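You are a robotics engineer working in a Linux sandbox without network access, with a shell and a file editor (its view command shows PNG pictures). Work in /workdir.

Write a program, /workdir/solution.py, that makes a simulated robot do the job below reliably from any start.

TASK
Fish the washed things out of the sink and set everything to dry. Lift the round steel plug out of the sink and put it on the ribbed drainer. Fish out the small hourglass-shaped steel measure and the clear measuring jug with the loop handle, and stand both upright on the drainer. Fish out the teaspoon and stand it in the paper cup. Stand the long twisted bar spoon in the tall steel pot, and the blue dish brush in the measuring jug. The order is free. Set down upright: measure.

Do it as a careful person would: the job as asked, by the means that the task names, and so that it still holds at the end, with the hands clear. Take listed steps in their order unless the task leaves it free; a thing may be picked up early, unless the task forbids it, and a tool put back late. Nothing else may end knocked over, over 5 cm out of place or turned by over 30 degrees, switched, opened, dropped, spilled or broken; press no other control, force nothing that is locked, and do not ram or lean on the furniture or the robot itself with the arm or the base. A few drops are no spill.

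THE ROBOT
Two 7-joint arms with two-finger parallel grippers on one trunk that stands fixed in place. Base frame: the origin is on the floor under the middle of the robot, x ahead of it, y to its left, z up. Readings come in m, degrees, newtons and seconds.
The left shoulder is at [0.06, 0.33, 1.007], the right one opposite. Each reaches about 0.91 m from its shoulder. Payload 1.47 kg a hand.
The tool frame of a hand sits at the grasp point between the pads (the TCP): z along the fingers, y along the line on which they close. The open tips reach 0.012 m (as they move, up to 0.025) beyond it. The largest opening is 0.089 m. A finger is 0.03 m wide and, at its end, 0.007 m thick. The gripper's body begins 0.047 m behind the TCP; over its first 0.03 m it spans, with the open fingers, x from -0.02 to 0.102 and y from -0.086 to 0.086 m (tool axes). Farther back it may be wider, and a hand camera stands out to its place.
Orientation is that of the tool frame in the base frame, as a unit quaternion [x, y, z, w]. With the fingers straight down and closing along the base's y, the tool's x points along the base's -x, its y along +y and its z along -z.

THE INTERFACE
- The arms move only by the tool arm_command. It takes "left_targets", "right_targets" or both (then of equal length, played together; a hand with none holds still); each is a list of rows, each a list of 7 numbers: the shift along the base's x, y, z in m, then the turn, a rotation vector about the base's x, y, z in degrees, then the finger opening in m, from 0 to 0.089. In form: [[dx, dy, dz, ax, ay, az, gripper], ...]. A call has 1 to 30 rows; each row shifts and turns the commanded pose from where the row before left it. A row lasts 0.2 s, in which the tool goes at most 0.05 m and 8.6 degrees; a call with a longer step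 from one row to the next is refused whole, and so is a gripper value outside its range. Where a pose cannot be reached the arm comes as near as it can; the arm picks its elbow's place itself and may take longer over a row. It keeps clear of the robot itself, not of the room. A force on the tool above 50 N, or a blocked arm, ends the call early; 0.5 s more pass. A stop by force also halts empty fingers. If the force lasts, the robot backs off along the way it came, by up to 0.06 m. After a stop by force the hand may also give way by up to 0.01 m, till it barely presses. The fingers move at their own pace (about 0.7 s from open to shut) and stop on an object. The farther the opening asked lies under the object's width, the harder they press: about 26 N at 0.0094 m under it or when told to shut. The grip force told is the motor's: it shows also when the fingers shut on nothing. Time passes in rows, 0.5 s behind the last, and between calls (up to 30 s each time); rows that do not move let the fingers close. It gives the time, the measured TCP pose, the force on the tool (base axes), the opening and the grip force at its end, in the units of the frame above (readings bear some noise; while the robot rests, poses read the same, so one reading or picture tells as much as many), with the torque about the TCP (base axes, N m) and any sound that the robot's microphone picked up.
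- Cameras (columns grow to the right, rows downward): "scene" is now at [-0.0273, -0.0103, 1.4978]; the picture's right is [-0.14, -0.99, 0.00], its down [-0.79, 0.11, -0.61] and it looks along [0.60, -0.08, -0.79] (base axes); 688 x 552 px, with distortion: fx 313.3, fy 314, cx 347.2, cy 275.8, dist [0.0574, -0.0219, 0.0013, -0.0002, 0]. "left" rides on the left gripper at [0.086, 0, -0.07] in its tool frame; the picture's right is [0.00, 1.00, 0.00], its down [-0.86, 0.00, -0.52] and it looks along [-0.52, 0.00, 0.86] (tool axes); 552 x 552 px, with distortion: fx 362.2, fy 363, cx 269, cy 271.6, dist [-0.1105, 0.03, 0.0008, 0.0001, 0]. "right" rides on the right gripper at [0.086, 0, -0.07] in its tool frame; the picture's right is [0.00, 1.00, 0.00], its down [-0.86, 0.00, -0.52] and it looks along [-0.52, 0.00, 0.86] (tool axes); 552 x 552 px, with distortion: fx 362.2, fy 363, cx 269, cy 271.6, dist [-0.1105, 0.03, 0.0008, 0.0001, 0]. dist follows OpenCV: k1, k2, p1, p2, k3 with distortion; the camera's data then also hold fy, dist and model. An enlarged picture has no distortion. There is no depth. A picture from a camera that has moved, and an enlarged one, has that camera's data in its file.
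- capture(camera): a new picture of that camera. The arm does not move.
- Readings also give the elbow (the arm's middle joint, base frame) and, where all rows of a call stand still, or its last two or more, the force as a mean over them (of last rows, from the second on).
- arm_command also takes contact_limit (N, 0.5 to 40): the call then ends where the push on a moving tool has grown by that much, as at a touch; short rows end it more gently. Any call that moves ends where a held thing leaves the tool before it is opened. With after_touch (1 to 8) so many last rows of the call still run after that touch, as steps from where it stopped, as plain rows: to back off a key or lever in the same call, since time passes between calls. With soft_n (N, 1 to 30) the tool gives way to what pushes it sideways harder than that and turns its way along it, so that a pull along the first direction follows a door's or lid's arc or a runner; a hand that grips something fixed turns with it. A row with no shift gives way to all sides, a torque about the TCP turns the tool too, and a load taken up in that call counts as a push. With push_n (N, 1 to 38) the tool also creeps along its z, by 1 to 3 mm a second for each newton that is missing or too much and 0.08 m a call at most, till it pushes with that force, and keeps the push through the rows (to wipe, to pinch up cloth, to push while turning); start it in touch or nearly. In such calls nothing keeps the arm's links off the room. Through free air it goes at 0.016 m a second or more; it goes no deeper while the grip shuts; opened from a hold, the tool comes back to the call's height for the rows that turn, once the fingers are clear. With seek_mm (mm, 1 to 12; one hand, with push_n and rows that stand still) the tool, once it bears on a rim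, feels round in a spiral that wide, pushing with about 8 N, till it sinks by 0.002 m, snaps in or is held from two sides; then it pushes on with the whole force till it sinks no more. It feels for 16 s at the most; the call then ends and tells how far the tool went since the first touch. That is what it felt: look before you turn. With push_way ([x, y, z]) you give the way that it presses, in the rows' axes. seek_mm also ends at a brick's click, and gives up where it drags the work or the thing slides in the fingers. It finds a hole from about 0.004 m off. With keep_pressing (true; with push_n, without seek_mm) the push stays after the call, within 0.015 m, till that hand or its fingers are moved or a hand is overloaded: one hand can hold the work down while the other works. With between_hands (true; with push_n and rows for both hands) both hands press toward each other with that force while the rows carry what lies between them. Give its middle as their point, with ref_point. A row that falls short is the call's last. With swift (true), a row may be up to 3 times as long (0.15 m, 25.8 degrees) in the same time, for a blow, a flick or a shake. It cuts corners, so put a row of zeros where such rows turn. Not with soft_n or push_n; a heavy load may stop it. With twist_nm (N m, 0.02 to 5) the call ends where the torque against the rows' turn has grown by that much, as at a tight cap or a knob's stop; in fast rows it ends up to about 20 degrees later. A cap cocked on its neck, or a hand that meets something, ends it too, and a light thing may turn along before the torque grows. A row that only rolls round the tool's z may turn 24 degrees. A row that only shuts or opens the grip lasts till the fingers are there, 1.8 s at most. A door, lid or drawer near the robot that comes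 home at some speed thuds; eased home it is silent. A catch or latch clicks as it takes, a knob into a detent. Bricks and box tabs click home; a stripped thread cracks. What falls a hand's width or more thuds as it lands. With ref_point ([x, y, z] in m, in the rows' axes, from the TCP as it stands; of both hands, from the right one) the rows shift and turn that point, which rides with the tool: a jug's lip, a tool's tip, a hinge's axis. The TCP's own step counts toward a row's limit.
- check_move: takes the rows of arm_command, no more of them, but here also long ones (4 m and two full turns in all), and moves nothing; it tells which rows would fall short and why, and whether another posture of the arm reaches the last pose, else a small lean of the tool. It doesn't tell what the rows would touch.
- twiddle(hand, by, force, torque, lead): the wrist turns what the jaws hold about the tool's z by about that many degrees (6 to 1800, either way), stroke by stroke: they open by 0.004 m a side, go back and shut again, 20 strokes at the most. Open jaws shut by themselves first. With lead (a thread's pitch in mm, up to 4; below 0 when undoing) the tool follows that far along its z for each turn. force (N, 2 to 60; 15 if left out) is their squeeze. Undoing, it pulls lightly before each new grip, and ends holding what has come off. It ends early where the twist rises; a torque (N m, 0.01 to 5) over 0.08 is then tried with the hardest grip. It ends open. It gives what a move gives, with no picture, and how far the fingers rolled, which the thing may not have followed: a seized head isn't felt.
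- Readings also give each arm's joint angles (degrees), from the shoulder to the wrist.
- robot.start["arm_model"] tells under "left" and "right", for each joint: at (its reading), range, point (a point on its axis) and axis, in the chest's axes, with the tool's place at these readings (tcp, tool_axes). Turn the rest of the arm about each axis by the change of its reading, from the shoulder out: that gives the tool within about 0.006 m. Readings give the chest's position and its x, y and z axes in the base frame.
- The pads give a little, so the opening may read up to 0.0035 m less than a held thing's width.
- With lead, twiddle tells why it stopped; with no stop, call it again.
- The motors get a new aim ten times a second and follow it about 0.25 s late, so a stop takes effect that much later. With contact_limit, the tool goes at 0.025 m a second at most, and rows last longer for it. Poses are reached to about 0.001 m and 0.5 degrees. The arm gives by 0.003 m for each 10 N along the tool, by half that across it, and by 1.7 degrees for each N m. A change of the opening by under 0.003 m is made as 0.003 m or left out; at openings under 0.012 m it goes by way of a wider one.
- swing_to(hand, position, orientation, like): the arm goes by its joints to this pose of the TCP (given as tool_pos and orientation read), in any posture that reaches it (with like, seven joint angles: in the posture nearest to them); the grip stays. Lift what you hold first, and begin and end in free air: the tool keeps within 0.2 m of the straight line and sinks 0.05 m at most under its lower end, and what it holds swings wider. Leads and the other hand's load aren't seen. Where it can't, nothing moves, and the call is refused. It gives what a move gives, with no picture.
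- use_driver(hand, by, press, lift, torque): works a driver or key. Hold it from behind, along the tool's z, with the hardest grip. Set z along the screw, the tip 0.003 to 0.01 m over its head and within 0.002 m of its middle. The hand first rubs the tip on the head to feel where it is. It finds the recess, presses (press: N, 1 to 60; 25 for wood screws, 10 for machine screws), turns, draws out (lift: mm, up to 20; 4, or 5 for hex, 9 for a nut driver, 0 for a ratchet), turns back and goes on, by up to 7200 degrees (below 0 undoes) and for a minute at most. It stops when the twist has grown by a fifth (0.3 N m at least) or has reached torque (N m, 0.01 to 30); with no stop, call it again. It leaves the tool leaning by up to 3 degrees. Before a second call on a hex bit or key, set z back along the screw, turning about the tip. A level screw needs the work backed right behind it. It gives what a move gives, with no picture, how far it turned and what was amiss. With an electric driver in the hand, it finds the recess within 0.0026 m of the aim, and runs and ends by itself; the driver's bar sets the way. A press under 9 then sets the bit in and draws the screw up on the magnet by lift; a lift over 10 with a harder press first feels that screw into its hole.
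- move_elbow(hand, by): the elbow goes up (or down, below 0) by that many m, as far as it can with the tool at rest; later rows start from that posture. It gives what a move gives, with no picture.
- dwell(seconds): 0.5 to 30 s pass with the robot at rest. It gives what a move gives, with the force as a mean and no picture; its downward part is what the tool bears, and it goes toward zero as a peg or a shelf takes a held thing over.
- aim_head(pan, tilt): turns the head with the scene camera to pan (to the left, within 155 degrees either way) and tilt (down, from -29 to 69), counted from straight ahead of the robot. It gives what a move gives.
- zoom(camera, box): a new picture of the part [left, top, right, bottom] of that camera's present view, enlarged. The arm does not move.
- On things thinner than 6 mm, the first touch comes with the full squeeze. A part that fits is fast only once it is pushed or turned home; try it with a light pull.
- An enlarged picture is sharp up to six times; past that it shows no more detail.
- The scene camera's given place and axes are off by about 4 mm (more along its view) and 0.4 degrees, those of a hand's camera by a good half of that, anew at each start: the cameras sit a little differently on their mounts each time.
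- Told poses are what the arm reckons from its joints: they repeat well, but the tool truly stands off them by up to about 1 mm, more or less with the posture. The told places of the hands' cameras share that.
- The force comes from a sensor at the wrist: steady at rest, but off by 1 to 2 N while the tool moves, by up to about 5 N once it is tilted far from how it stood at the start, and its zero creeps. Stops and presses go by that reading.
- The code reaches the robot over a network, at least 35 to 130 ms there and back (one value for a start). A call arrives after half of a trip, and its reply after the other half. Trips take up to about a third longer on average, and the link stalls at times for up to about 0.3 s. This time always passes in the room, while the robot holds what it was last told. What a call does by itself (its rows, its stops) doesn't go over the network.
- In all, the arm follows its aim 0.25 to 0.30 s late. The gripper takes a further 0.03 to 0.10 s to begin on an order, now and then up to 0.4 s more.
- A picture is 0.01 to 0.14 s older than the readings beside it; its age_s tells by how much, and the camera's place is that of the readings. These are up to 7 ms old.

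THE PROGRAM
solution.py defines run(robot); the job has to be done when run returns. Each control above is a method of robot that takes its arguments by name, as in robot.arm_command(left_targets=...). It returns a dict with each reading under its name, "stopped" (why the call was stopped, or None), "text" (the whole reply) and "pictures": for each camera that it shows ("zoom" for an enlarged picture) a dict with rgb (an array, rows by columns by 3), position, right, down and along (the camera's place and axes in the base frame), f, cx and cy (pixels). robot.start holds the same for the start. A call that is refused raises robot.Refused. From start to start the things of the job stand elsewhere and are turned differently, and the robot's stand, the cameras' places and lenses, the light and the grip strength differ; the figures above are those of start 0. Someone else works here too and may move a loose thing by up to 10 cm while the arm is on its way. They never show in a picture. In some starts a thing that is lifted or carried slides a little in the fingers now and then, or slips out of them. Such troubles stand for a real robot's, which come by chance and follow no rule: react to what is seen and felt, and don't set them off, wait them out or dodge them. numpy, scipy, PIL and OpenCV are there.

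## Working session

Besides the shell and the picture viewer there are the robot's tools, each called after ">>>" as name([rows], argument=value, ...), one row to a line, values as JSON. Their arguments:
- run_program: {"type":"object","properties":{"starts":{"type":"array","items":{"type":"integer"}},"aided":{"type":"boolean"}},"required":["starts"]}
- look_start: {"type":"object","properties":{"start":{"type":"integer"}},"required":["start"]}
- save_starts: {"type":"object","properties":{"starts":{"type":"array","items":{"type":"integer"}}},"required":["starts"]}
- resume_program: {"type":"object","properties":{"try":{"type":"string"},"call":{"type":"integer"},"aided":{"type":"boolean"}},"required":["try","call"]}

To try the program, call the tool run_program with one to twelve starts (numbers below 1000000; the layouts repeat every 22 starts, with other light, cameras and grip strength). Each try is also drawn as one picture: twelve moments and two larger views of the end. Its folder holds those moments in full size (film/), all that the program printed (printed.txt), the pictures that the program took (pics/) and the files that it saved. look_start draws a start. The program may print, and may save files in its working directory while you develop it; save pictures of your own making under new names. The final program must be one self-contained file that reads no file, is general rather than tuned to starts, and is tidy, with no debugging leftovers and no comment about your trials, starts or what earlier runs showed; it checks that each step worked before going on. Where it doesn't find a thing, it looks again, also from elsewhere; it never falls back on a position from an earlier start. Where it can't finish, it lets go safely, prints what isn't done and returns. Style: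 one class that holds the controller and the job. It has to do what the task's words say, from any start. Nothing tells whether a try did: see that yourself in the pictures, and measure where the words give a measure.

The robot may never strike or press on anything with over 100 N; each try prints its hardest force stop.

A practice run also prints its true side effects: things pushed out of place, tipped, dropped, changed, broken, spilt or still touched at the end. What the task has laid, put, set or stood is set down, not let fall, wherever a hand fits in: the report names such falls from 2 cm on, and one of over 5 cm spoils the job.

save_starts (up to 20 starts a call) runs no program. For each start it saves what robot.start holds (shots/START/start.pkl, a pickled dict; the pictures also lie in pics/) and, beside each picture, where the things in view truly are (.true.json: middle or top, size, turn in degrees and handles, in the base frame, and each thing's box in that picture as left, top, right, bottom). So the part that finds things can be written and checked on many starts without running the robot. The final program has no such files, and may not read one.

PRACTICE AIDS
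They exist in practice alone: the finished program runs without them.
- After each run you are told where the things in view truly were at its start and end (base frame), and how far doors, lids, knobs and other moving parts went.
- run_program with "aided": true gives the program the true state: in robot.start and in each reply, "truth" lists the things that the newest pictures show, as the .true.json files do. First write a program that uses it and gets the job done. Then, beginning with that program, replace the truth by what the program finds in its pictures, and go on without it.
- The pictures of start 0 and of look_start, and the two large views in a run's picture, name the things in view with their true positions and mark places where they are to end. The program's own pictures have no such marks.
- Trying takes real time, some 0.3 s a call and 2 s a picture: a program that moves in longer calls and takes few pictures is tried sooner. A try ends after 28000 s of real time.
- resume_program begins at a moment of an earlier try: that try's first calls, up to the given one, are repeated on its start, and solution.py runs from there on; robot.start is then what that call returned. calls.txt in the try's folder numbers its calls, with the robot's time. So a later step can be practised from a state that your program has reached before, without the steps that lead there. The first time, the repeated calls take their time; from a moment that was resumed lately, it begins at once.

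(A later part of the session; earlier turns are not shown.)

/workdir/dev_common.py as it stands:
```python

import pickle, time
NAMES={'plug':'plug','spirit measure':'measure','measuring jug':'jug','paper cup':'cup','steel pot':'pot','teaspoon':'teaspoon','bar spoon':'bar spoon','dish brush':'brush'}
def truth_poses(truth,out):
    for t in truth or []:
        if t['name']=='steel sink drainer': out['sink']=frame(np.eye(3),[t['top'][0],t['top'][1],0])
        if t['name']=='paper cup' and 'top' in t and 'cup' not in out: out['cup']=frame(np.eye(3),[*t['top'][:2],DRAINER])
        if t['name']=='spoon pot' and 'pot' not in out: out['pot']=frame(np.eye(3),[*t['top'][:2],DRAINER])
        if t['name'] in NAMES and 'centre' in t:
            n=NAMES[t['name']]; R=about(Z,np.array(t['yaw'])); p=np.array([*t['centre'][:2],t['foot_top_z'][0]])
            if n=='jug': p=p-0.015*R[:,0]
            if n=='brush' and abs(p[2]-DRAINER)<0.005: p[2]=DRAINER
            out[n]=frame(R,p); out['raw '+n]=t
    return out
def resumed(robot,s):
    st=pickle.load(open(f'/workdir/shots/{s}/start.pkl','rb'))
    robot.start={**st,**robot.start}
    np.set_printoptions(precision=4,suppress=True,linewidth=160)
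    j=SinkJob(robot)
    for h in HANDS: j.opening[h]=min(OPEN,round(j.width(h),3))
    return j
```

```bash
cd /workdir; grep -v "  pic \|sight" runs/017_start25/log.txt | cut -c1-200 | awk '$1>=40' | grep -v "swing\|standing\|locate.*MISSING" | sed 's/the commanded pose.*None//' | head -150
```

```text
  42.2       follow jug  n2 s 0.89 shift 1.7 err [ 1 -3 -1] tilt 0/0 was [ 1 -2 -1] tilt 0/0
  44.2       follow jug  n2 s 0.78 shift 1.3 err [ 1 -3 -1] tilt 0/0 was [ 1 -3 -1] tilt 0/0
  47.0    reached [ 0.3 -0.7 -0.5] tool tilt 20
  48.5    width jug 0.0068 27.8
  50.3 == put jug
  56.9    width jug 0.006 26.9
  56.9       follow jug held n2 s 0.68 shift 12.0 err [-1  1  2] tilt 5/5 was [-7  2  1] tilt 0/5
  56.9 !! slid jug 12 [-1  1  2] tilt 5/5
  60.3    width jug 0.006 27.5
  60.3       follow jug held n2 s 0.63 shift 4.5 err [0 2 2] tilt 1/1 was [-2  1  4] tilt 0/1
  68.7     stop arm_command stopped in row 9 (right hand): the force on the tool changed by as much as was asked;  [[-0.
  68.7    short [0.2 0.3 1.6] w 0.006
  72.3       follow jug  n2 s 0.60 shift 12.3 err [2 3 0] tilt 0/0 was [0 1 0] tilt 0/0
  72.3 == plan measure end left 3.1 2s real 167
  85.3       follow measure  n2 s 0.81 shift 2.9 err [-1 -2  0] tilt 0/0 was [ 2 -1  0] tilt 0/0
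  85.3       follow teaspoon  n2 s 0.36 shift 4.4 err [-1 -4  0] tilt 0/0 was [1 0 0] tilt 0/0
  87.9       follow measure  n2 s 0.90 shift 0.3 err [-1 -2  0] tilt 0/0 was [-1 -2  0] tilt 0/0
  90.5    reached [ 0.1 -0.4  0.8] tool tilt 30
  92.5    width measure 0.0423 27.9
  94.3 == put measure
  99.5 !! setback put measure : the left arm stopped: stopped (left hand): the held thing left the tool; the commanded pose is now the measured one
  99.5    tools [array([ 0.691, -0.189,  0.888]), array([ 0.286, -0.484,  1.326])] [0.0, 0.0207] None
 101.1    width measure 0.0 23.2
 101.9 == search {'measure', 'plug'}
 115.9    locate plug [1 0 0] tilt 0/0  
 162.2 == plan plug end left 3.4 1s real 375
 168.8       follow plug  n2 s 0.83 shift 3.1 err [-2 -1  0] tilt 0/0 was [1 0 0] tilt 0/0
 170.8       follow plug  n2 s 0.95 shift 0.5 err [-2 -1  0] tilt 0/0 was [-2 -1  0] tilt 0/0
 173.4    reached [-0.5  0.3 -1.2] tool tilt 15
 174.8    width plug 0.0207 27.4
 176.7 == put plug
 179.0 !! setback put plug : the left arm stopped: stopped (left hand): the held thing left the tool; the commanded pose is now the measured one
 179.0    tools [array([ 0.744, -0.181,  1.173]), array([ 0.284, -0.485,  1.328])] [0.0, 0.0887] None
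 180.6    width plug 0.0 22.7
 181.5 == search {'teaspoon', 'plug'}
 184.9 !! MOVED measure in search [0.837, -0.156, 0.637] -41.0 88 -> [0.758, -0.082, 0.637] 139.0 88
 192.8    locate teaspoon [ 0 -5  0] tilt 0/0  
 237.7 == plan brush end left 0.2 1s real 553
 242.7       follow brush  n2 s 0.71 shift 4.3 err [ 4  0 -1] tilt 0/0 was [ 0 -1 -1] tilt 0/0
 244.5       follow brush  n2 s 0.69 shift 1.1 err [ 4 -1 -1] tilt 0/0 was [ 4  0 -1] tilt 0/0
 247.2    reached [-0.2  0.4 -0.2] tool tilt 30
 248.6    width brush 0.0248 27.8
 250.4 == put brush
 256.2    width brush 0.0248 27.9
 256.2       follow brush held n2 s 0.55 shift 20.9 err [ -1   8 -12] tilt 75/70 was [ 0  5 -2] tilt 66/70
 273.1       follow brush held n3 s 0.61 shift 9.8 err [4 1 0] tilt 68/70 was [ 0  6 -1] tilt 66/70
 273.1 !! slid brush 10 [4 1 0] tilt 68/70
 273.1       follow jug  n3 s 0.46 shift 3.4 err [4 5 0] tilt 0/0 was [2 3 0] tilt 0/0
 274.9    width brush 0.0248 27.7
 274.9       follow brush held n2 s 0.51 shift 2.0 err [ 3  0 -1] tilt 67/68 was [4 0 0] tilt 66/68
 274.9       follow jug  n2 s 0.58 shift 20.8 err [1 0 0] tilt 0/0 was [4 5 0] tilt 0/0
 274.9 !! setback put brush : not where expected: jug
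 274.9    tools [array([0.554, 0.208, 1.263]), array([ 0.284, -0.485,  1.328])] [0.0248, 0.0887] None
 277.2    width brush 0.0248 27.8
 277.2 == search {'jug'}
 281.7    locate jug [1 1 0] tilt 0/0 settled 
 281.7 == put brush
 289.1    width brush 0.0248 27.9
 289.1       follow brush held n2 s 0.49 shift 1.2 err [ 3 -1  1] tilt 66/67 was [3 0 0] tilt 66/67
 289.1       follow jug  n2 s 0.69 shift 1.7 err [1 1 0] tilt 0/0 was [1 1 0] tilt 0/0
 301.6     stop arm_command stopped in row 11 (left hand): the force on the tool changed by as much as was asked;  [[0.2
 301.6    short [ 0.6  0.8 -2.6] w 0.0248
 305.2       follow jug  n2 s 0.47 shift 0.5 err [1 1 0] tilt 0/0 was [1 1 0] tilt 0/0
 305.2 == plan bar spoon end left 0.4 0s real 751
 310.8       follow jug  n2 s 0.50 shift 0.4 err [2 0 0] tilt 0/0 was [1 1 0] tilt 0/0
 310.8       follow bar spoon  n2 s 1.08 shift 2.2 err [ 1  1 -1] tilt 0/0 was [-1  0 -1] tilt 0/0
 312.9       follow bar spoon  n2 s 0.92 shift 0.2 err [ 1  1 -1] tilt 0/0 was [ 1  1 -1] tilt 0/0
 317.6     stop arm_command stopped in row 8 (left hand): the force on the tool changed by as much as was asked;  [[0.0,
 317.6    short [0.7 0.3 0.5] w 0.032
 317.6    reached [0.7 0.3 0.5] tool tilt 30
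 319.2    width bar spoon 0.0041 25.3
 321.0 == put bar spoon
 330.0    width bar spoon 0.0041 25.7
 330.0       follow bar spoon held n2 s 0.31 shift 4.0 err [-8 -2  5] tilt 73/82 was [-6 -1  4] tilt 74/82
 342.0       follow bar spoon held n3 s 0.40 shift 20.5 err [0 1 4] tilt 80/82 was [-6 -1  4] tilt 74/82
 342.0 !! slid bar spoon 21 [0 1 4] tilt 80/82
 342.0       follow pot  n3 s 0.84 shift 1.3 err [0 0 0] tilt 0/0 was [-1  0  0] tilt 0/0
 345.4    width bar spoon 0.0041 25.6
 345.4       follow bar spoon held n2 s 0.34 shift 27.0 err [-22  -4   7] tilt 76/76 was [0 2 4] tilt 74/76
 354.8       follow bar spoon held n3 s 0.38 shift 5.6 err [2 0 1] tilt 75/76 was [0 1 4] tilt 74/76
 354.8       follow pot  n3 s 1.02 shift 1.2 err [2 0 0] tilt 0/0 was [0 0 0] tilt 0/0
 365.4     stop arm_command stopped in row 6 (left hand): the force on the tool changed by as much as was asked;  [[-0.1
 365.4    short [-0.2  0.9  3.4] w 0.0041
 369.1       follow pot  n2 s 0.84 shift 0.8 err [1 0 0] tilt 0/0 was [2 0 0] tilt 0/0
 369.1 == plan teaspoon stopover right 11.2 5s real 940
 388.0       follow teaspoon  n2 s 0.94 shift 4.8 err [1 0 0] tilt 0/0 was [ 0 -5  0] tilt 0/0
 390.9       follow teaspoon  n2 s 0.84 shift 1.0 err [1 1 0] tilt 0/0 was [1 0 0] tilt 0/0
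 395.0     stop arm_command stopped in row 5 (right hand): the force on the tool changed by as much as was asked;  [[-0.
 395.0    short [-0.3  0.4  3. ] w 0.0316
 395.0    reached [-0.3  0.4  3. ] tool tilt 31
 396.4    width teaspoon 0.0068 27.5
 398.2 == put teaspoon
 404.6    width teaspoon 0.0068 27.5
 404.6       follow teaspoon held n2 s 0.65 shift 3.3 err [ 0 -1  0] tilt 2/2 was [2 0 0] tilt 0/2
 412.1     stop arm_command stopped in row 10 (right hand): the force on the tool changed by as much as was asked;  [[-0
 412.1    short [ 0.7  0.9 -0.6] w 0.0068
 415.8       follow teaspoon  n2 s 1.07 shift 5.5 err [ 1 -2  0] tilt 0/5 was [-2 -2  0] tilt 0/5
 415.8 == plan teaspoon end left 3.8 1s real 1053
 430.5       follow teaspoon  n2 s 0.71 shift 5.1 err [-3  2  0] tilt 0/5 was [ 1 -2  0] tilt 0/5
 432.3       follow teaspoon  n2 s 0.72 shift 0.9 err [-3  2  0] tilt 0/5 was [-3  2  0] tilt 0/5
 437.2     stop arm_command stopped in row 8 (left hand): the force on the tool changed by as much as was asked;  [[-0.8
 437.2    short [ 0.4 -0.2  0.1] w 0.032
 437.2    reached [ 0.4 -0.2  0.1] tool tilt 15
 438.6    width teaspoon 0.0083 28.4
 440.5     stop arm_command stopped in row 6 (left hand): the held thing left the tool;  [[0.1, -0.3, 0.1], [-0.3, 0.1, -0.1]]
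 440.5 !! setback reach teaspoon : the left arm stopped: stopped in row 6 (left hand): the held thing left the tool; the commanded pose is now the measured one
 440.5    tools [array([ 0.563, -0.056,  0.694]), array([ 0.284, -0.486,  1.328])] [0.0, 0.026] None
 442.1    width teaspoon 0.0 22.9
 445.0 == search {'teaspoon', 'brush'}
 459.1    locate teaspoon [2 1 0] tilt 0/5  
 468.7    locate brush [3 0 2] tilt 62/62 settled 
 468.7 == plan teaspoon end left 3.5 1s real 1207
 476.8       follow teaspoon  n2 s 0.57 shift 6.5 err [-3  3  0] tilt 0/5 was [2 1 0] tilt 0/5
 476.8 !! setback reach teaspoon : not where expected: teaspoon
 476.8    tools [array([ 0.571, -0.084,  0.733]), array([ 0.283, -0.486,  1.328])] [0.0316, 0.0887] None
 481.8 == search {'teaspoon'}
 493.9    locate teaspoon [3 3 0] tilt 0/5  
 493.9 == plan teaspoon end left 3.4 1s real 1279
 505.3       follow teaspoon  n2 s 0.50 shift 8.6 err [-4  3  0] tilt 0/5 was [3 3 0] tilt 0/5
 507.6       follow teaspoon  n2 s 0.67 shift 6.9 err [-3  2  0] tilt 0/5 was [3 3 0] tilt 0/5
 513.8     stop arm_command stopped in row 10 (left hand): the force on the tool changed by as much as was asked;  [[-0.
 513.8    short [0.1 0.2 0.1] w 0.0316
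 513.8    reached [0.1 0.2 0.1] tool tilt 4
 516.0    width teaspoon 0.0083 27.6
 517.8 == put teaspoon
 523.2    width teaspoon 0.0083 27.7
 523.2       follow teaspoon held n2 s 0.60 shift 1.5 err [-2  0  0] tilt 69/69 was [-1  0  0] tilt 69/69
 523.2       follow cup  n2 s 0.91 shift 1.0 err [1 0 0] tilt 0/0 was [0 0 0] tilt 0/0
 523.2       follow jug  n2 s 0.43 shift 6.3 err [-4  0  0] tilt 0/0 was [1 1 0] tilt 0/0
 529.5     stop arm_command stopped in row 9 (left hand): the held thing left the tool;  [[0.6, -0.1, 0.3], [-0.1, 0.3, -0.2]]
 529.5 !! setback put teaspoon : the left arm stopped: stopped in row 9 (left hand): the held thing left the tool; the commanded pose is now the measured one
 529.5    tools [array([0.763, 0.337, 1.075]), array([ 0.283, -0.486,  1.328])] [0.0, 0.0887] None
 531.1    width teaspoon 0.0 23.3
 536.8 == search {'jug', 'bar spoon', 'cup', 'teaspoon', 'pot', 'brush'}
 546.0    locate bar spoon [0 1 1] tilt 66/69 settled 
 546.0    locate cup [0 0 0] tilt 0/0 settled 
 546.0    locate teaspoon [-2  1 -1] tilt 69/69 settled 
 546.0    locate pot [-1  0  0] tilt 0/0 settled 
 633.3 !! setback search : not where expected: brush, jug, measure, plug
 633.3    tools [array([0.559, 0.473, 1.266]), array([ 0.284, -0.486,  1.328])] [0.0887, 0.0887] None
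 635.4 == search {'jug', 'measure', 'brush', 'plug'}
 662.0 !! MOVED jug in search [0.544, 0.236, 0.967] -37.0 0 -> [0.544, 0.166, 0.946] 19.0 84
 662.0 !! MOVED brush in search [0.547, 0.216, 1.016] 122.0 62 -> [0.477, -0.255, 0.651] -96.0 82
 670.9 !! MOVED brush in search [0.477, -0.255, 0.651] -96.0 82 -> [0.511, -0.27, 0.63] -87.0 138
 722.7 S jug:er mea:el S plu:el S bru:el S bar:el tea:sr tea:el S tea:el S tea:el S S real 1857
```

View /workdir/runs/017_start25/film.png

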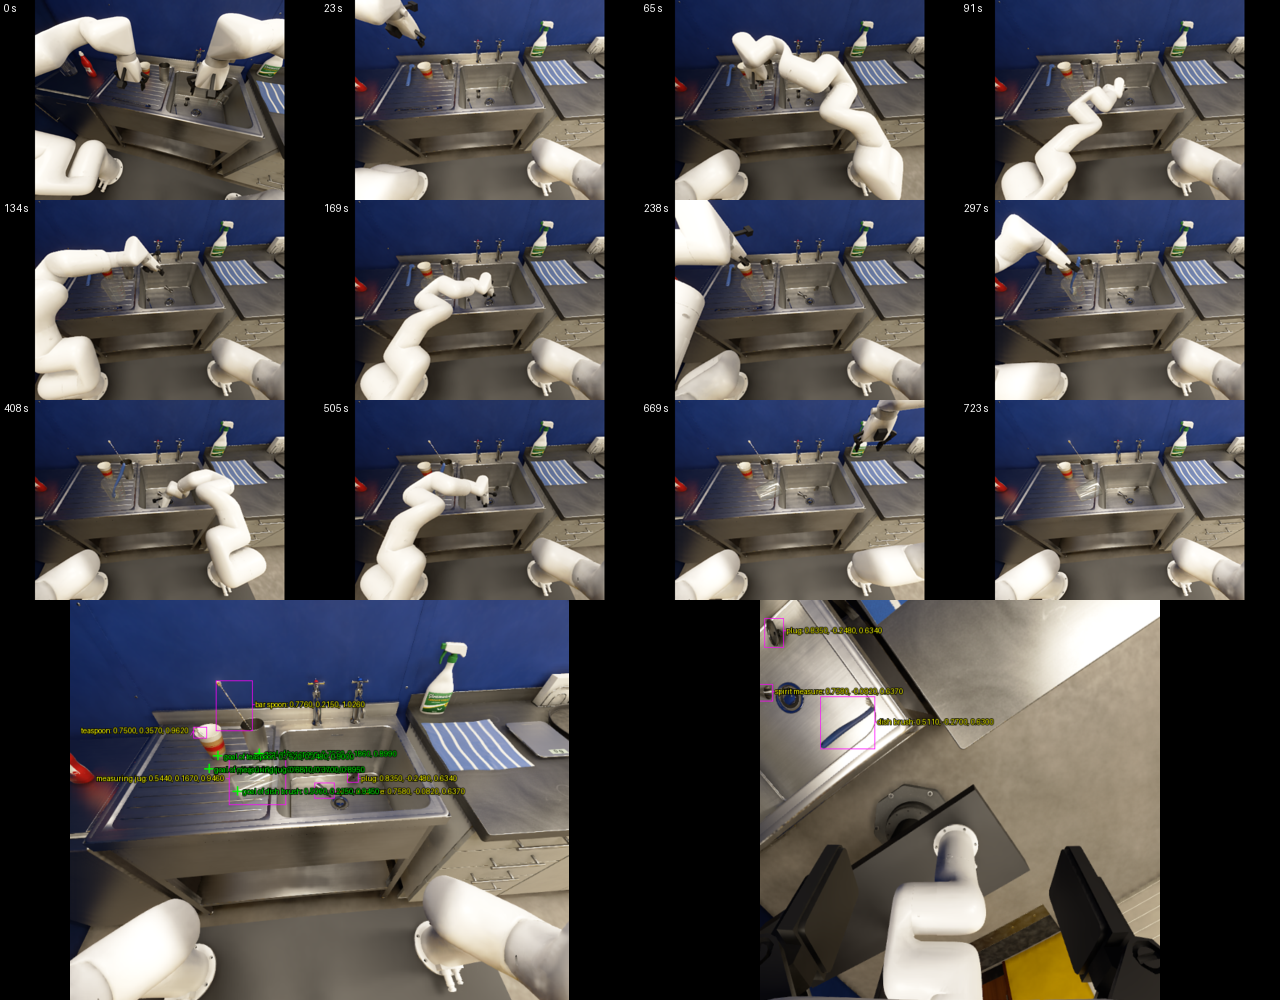

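```bash
cd /workdir; ls; wc -l src/*.py; cat build.sh
```

```text
__pycache__
build.sh
dev.py
dev_common.py
draw.py
ds.py
e10.py
e11.py
e7.py
e9.py
lst.py
mont.py
off_plan.py
old
per.py
pics
runs
shots
solution.py
src
stand.py
stand_cases.pkl
start0
sub.py
v
vis.py
   53 src/a_head.py
   38 src/b_shapes.py
  129 src/c_helpers.py
  254 src/d_vision.py
  311 src/e_motion.py
   49 src/f_look.py
  185 src/g_see.py
  249 src/h_plan.py
  191 src/j_job.py
 1459 total
#!/bin/sh
# build.sh dev | final
cd /workdir
if [ "$1" = final ]; then cat src/[a-j]_*.py > solution.py; else cat src/[a-j]_*.py dev_common.py ${2:-dev.py} > solution.py; fi
python -m py_compile solution.py && wc -l solution.py
```

```bash
cd /workdir; cat src/a_head.py src/b_shapes.py src/c_helpers.py
```

```text
"""Fish the washed things out of the sink and set everything to dry.

The things are found by matching the edges of simple shape models in pictures from
several places. Grips, set-down places and arm paths are planned against a clearance
model of the robot, the sink and the things. Every step is checked by eye and by touch.
"""
from collections import Counter, namedtuple
from itertools import product
from types import SimpleNamespace

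import cv2
import numpy as np
from scipy.spatial.transform import Rotation

HANDS = ('left', 'right')
CAMERAS = ('scene', *HANDS)
X, Y, Z = np.eye(3)
DOWN = np.diag([1.0, -1, -1])
OPEN = 0.089

# The sink unit, in its own frame: the origin lies under the middle of the drainer.
FLOOR, DRAINER, DECK = 0.617, 0.895, 0.906
BASIN_MIDDLE, BASIN_HALF = np.array([-0.025, -0.523]), np.array([0.229, 0.247])
DRAIN = np.array([0.0055, -0.523])
DRAINER_HALF = np.array([0.255, 0.23])
UNIT_MIDDLE, UNIT_HALF = np.array([0, -0.27]), np.array([0.305, 0.546])
FRONT, BACK = -0.308, 0.295
TAP = [((0.265, 0, 0.9), (0.265, 0, 1.06), 0.025, 0.025), ((0.265, 0, 1.06), (0.265, 0, 1.095), 0.04, 0.04),
       ((0.265, 0, 1.02), (0.145, 0, 1.02), 0.022, 0.022), ((0.157, 0, 0.975), (0.157, 0, 1.02), 0.015, 0.015)]
TAPS = [(np.add(a, (0, y, 0)), np.add(b, (0, y, 0)), ra, rb) for y in (-0.433, -0.613) for a, b, ra, rb in TAP]

# Balls that cover the right arm with all joints at zero: link, place from the shoulder, radius.
ARM_BALLS = np.array([
    (0, 0, 0, -0.2, 0.065), (0, 0, 0, -0.1, 0.06), (0, 0, 0, 0, 0.06),
    (1, 0, 0.05, 0, 0.06), (1, 0, 0.04, 0.06, 0.06), (1, 0, 0.02, 0.12, 0.06),
    (2, 0, 0, 0.18, 0.058), (2, 0.026, 0.02, 0.24, 0.06), (2, 0.052, 0.03, 0.293, 0.058),
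    (3, 0.052, -0.06, 0.293, 0.058), (3, -0.01, -0.02, 0.33, 0.058), (3, -0.025, 0, 0.38, 0.05),
    (3, -0.025, 0, 0.42, 0.048), (3, -0.025, 0, 0.46, 0.048),
    (4, -0.025, -0.008, 0.495, 0.046), (4, -0.025, -0.035, 0.535, 0.045), (4, -0.025, -0.048, 0.585, 0.043),
    (4, -0.025, -0.052, 0.636, 0.044),
    (5, -0.025, 0, 0.636, 0.046), (5, -0.025, 0.038, 0.636, 0.046), (5, -0.063, 0.015, 0.645, 0.048),
    (5, -0.101, 0, 0.625, 0.046), (5, -0.101, 0, 0.66, 0.043), (5, -0.101, 0, 0.695, 0.043)])
# Balls that cover the gripper's body and its camera, in the tool frame: place, radius.
BODY_BALLS = np.array(
    [(0, 0, -0.165, 0.041), (0, 0.045, -0.165, 0.014), (0, -0.045, -0.165, 0.014),
     (0.093, 0, -0.082, 0.02), (0.068, 0, -0.1, 0.011), (0.048, 0, -0.114, 0.011)]
    + [(0, y * s, z, r) for s in (-1, 1) for y, z, r in
       ((0.011, -0.063, 0.023), (0.034, -0.061, 0.021), (0.024, -0.09, 0.031), (0.012, -0.125, 0.038))]
    + [(-0.043, y, z, 0.016) for y in (-0.01, 0.01) for z in (-0.089, -0.108)])
HEAD_BALLS = np.array([(-0.07, 0, 1.5, 0.11)] + [(-0.1, 0, z, 0.05) for z in np.arange(0.8, 1.45, 0.08)])
CAMERA_PLACE = np.array([0.086, 0, -0.07])
CAMERA_AXES = np.array([[0, 1, 0], [-0.8556, 0, -0.5176], [-0.5176, 0, 0.8556]]).T
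PARKED = np.radians([-35, -30, 0, 85, 0, 110, 0])

# The things as cut cones (two ends, two radii). Each stands or lies on z = 0; x points to its bowl, head or handle.
SHAPES = {
    'plug': [((0, 0, 0), (0, 0, 0.011), 0.034, 0.034), ((0, 0, 0.011), (0, 0, 0.027), 0.009, 0.009)],
    'measure': [((0, 0, 0), (0, 0, 0.036), 0.0185, 0.009), ((0, 0, 0.036), (0, 0, 0.088), 0.009, 0.0213)],
    'jug': [((0, 0, 0), (0, 0, 0.145), 0.048, 0.057), ((0.092, 0, 0.035), (0.09, 0, 0.122), 0.011, 0.011),
            ((0.06, 0, 0.125), (0.085, 0, 0.125), 0.009, 0.009), ((-0.052, 0, 0.115), (-0.06, 0, 0.138), 0.004, 0.01)],
    'cup': [((0, 0, 0), (0, 0, 0.112), 0.03, 0.044)],
    'pot': [((0, 0, 0), (0, 0, 0.13), 0.041, 0.041)],
    'teaspoon': [((-0.066, 0, 0.002), (0.025, 0, 0.011), 0.0045, 0.003),
                 ((0.037, 0, 0.008), (0.057, 0, 0.008), 0.012, 0.012)],
    'bar spoon': [((-0.128, 0, 0.0035), (0.11, 0, 0.0035), 0.003, 0.003),
                  ((0.118, 0, 0.0035), (0.135, 0, 0.0035), 0.011, 0.011),
                  ((-0.138, 0, 0.0035), (-0.132, 0, 0.0035), 0.008, 0.008)],
    'brush': [((-0.112, 0, 0.007), (-0.05, 0, 0.013), 0.01, 0.011), ((-0.05, 0, 0.013), (0.05, 0, 0.032), 0.011, 0.008),
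              ((0.05, 0, 0.032), (0.085, 0, 0.031), 0.008, 0.009), ((0.1, 0, 0), (0.101, 0, 0.035), 0.025, 0.021)],
}
HOLLOWS = {'jug': [((0, 0, 0.004), (0, 0, 0.29), 0.045, 0.0635)],
           'cup': [((0, 0, 0.005), (0, 0, 0.224), 0.029, 0.054)],
           'pot': [((0, 0, 0.004), (0, 0, 0.26), 0.039, 0.039)]}
HOLDER = {'teaspoon': 'cup', 'bar spoon': 'pot', 'brush': 'jug'}
CONTENT = {holder: name for name, holder in HOLDER.items()}
ORDER = ('jug', 'measure', 'plug', 'teaspoon', 'brush', 'bar spoon')
# Where along its x a long thing may be gripped, and how wide the fingers open for it.
HANDLES = {'teaspoon': (-0.038, -0.03), 'bar spoon': (-0.045, -0.07), 'brush': (-0.07, -0.085)}
APPROACH_OPENING = {'jug': 0.04, 'measure': 0.075, 'plug': 0.05, 'teaspoon': 0.032, 'bar spoon': 0.032, 'brush': 0.05}
GRIP_WIDTH = {'jug': 0.003, 'measure': 0.042, 'plug': 0.018, 'teaspoon': 0.008, 'bar spoon': 0.005, 'brush': 0.022}
BOWLS = {'teaspoon': 0.047, 'bar spoon': 0.124}
ROUND, OPAQUE = ('plug', 'measure', 'cup', 'pot'), ('cup', 'pot')

# Scores from which a thing counts as found anew, or as showing where it is expected.
FOUND, SHOWN = 0.62, 0.4
# How far (m) a thing may shift and turn in the fingers.
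IN_FINGERS = np.array([0.008, 0.001, 0.011, 0, 0.016, 0])
# How far the hands' cameras lean off the vertical in each round of a search.
SURVEY_WAYS = (((0, 0.32), (0, -0.32)), ((-0.35, 0), (0.1, 0)), ((-0.25, 0.5), (-0.25, -0.5)))

Move = namedtuple('Move', 'cost name aim hand before grip places')


def turn(vector):
    """Rotation matrices for rotation vectors of any leading shape."""
    vector = np.asarray(vector, float)
    return Rotation.from_rotvec(vector.reshape(-1, 3)).as_matrix().reshape(vector.shape[:-1] + (3, 3))


def about(axis, degrees):
    return turn(np.radians(degrees)[..., None] * axis)


def frame(axes=np.eye(3), place=np.zeros(3)):
    """Poses as 4 x 4 matrices."""
    axes, place = np.asarray(axes, float), np.asarray(place, float)
    out = np.zeros(np.broadcast_shapes(axes.shape[:-2], place.shape[:-1]) + (4, 4))
    out[..., :3, :3], out[..., :3, 3], out[..., 3, 3] = axes, place, 1
    return out


def nudge(rows):
    """Poses for rows of a shift and a rotation vector."""
    return frame(turn(rows[..., 3:]), rows[..., :3])


def shifted(poses, shift):
    return frame(poses[..., :3, :3], poses[..., :3, 3] + shift)


def carry(poses, points):
    """Points (m, 3) as placed by each of the poses: (..., m, 3)."""
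    return points @ np.swapaxes(poses[..., :3, :3], -1, -2) + poses[..., None, :3, 3]


def gap(start, end):
    """Shifts and rotation vectors that lead from poses to poses."""
    swing = end[..., :3, :3] @ np.swapaxes(start[..., :3, :3], -1, -2)
    spin = Rotation.from_quat(quaternions(swing.reshape(-1, 3, 3))).as_rotvec()
    return end[..., :3, 3] - start[..., :3, 3], spin.reshape(swing.shape[:-1])


def quaternions(m):
    """Unnormalised quaternions of rotation matrices, cheaper than scipy's checked conversion."""
    trace = np.trace(m, axis1=1, axis2=2)
    k = np.empty((len(m), 4, 4))
    k[:, :3, :3] = m + m.transpose(0, 2, 1) + (1 - trace)[:, None, None] * np.eye(3)
    k[:, 3, :3] = k[:, :3, 3] = m[:, [2, 0, 1], [1, 2, 0]] - m[:, [1, 2, 0], [2, 0, 1]]
    k[:, 3, 3] = 1 + trace
    return k[np.arange(len(m)), np.argmax(np.diagonal(k, axis1=1, axis2=2), 1)]


def norm(v):
    return np.sqrt(np.einsum('...i,...i', v, v))


def unit(v):
    return v / np.maximum(norm(v), 1e-9)[..., None]


def grid(*ranges):
    """All combinations of the values, as one flat array per range."""
    return [g.ravel() for g in np.meshgrid(*ranges, indexing='ij')]


def cheapest(cost, count=None):
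    """Indices of the least finite costs, least first."""
    order = np.argsort(cost)[:count]
    return order[np.isfinite(cost[order])]


def corner(a, b):
    """Signed distance to the region where both signed distances are negative."""
    return np.hypot(np.maximum(a, 0), np.maximum(b, 0)) + np.minimum(np.maximum(a, b), 0)


def outside_box(xy, half, rounding):
    return corner(np.abs(xy[..., 0]) - half[0] + rounding, np.abs(xy[..., 1]) - half[1] + rounding) - rounding


def cone_distance(points, cones):
    """Signed distance from points to solid cut cones, each given by its two ends and their radii."""
    best = np.full(points.shape[:-1], np.inf)
    for a, b, ra, rb in cones:
        axis = np.subtract(b, a)
        length, offset = norm(axis), points - a
        along = offset @ (axis / length)
        radial = np.sqrt(np.maximum(np.einsum('...i,...i', offset, offset) - along ** 2, 0))
        radius = ra + (rb - ra) * np.clip(along / length, 0, 1)
        best = np.minimum(best, corner(radial - radius, np.abs(along - length / 2) - length / 2))
    return best


def ring(axis, count):
    """Unit vectors all round an axis."""
    u = unit(np.cross(axis, X if abs(axis[0]) < 0.7 else Z))
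    angle = np.linspace(0, 2 * np.pi, count, endpoint=False)[:, None]
    return np.cos(angle) * u + np.sin(angle) * np.cross(axis, u)


def cone_balls(cones):
    """Balls (place, radius) that cover cones: a chain for a thin one, hoops for a wide one."""
    balls = []
    for a, b, ra, rb in cones:
        axis = np.subtract(b, a)
        for t in np.linspace(0, 1, 2 + int(norm(axis) / 0.03)):
            middle, radius = a + t * axis, ra + t * (rb - ra)
            if max(ra, rb) < 0.016:
                balls.append((*middle, radius))
            else:
                balls += [(*p, 0.003) for p in middle + (radius - 0.003) * ring(unit(axis), 6 + int(radius / 0.012))]
    return np.array(balls)


def finger_reach(opening):
    """How far the finger tips stand beyond the TCP."""
    return np.sqrt(0.0547 ** 2 - (opening / 2 - 0.0085) ** 2) - 0.0292


def finger_balls(opening):
    tip, half = finger_reach(opening), opening / 2
    pads = [(x, half + r, tip - back, r) for x in (-0.01, 0.01) for back, r in ((0.005, 0.005), (0.018, 0.008))]
    links = [(0, half + 0.011, tip - 0.042, 0.015), (0, 0.043 + 0.72 * half, -0.045 - 0.5 * half, 0.013)]
    return np.array([(x, y * s, z, r) for x, y, z, r in pads + links for s in (-1, 1)])


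def ball_gaps(a, ra, b, rb):
    """Least gap between two sets of balls, for each entry of the leading axis."""
    square = (a * a).sum(-1)[..., :, None] + (b * b).sum(-1)[..., None, :] - 2 * a @ np.swapaxes(b, -1, -2)
    return (np.sqrt(np.maximum(square, 0)) - ra[:, None] - rb).min((-1, -2))
```

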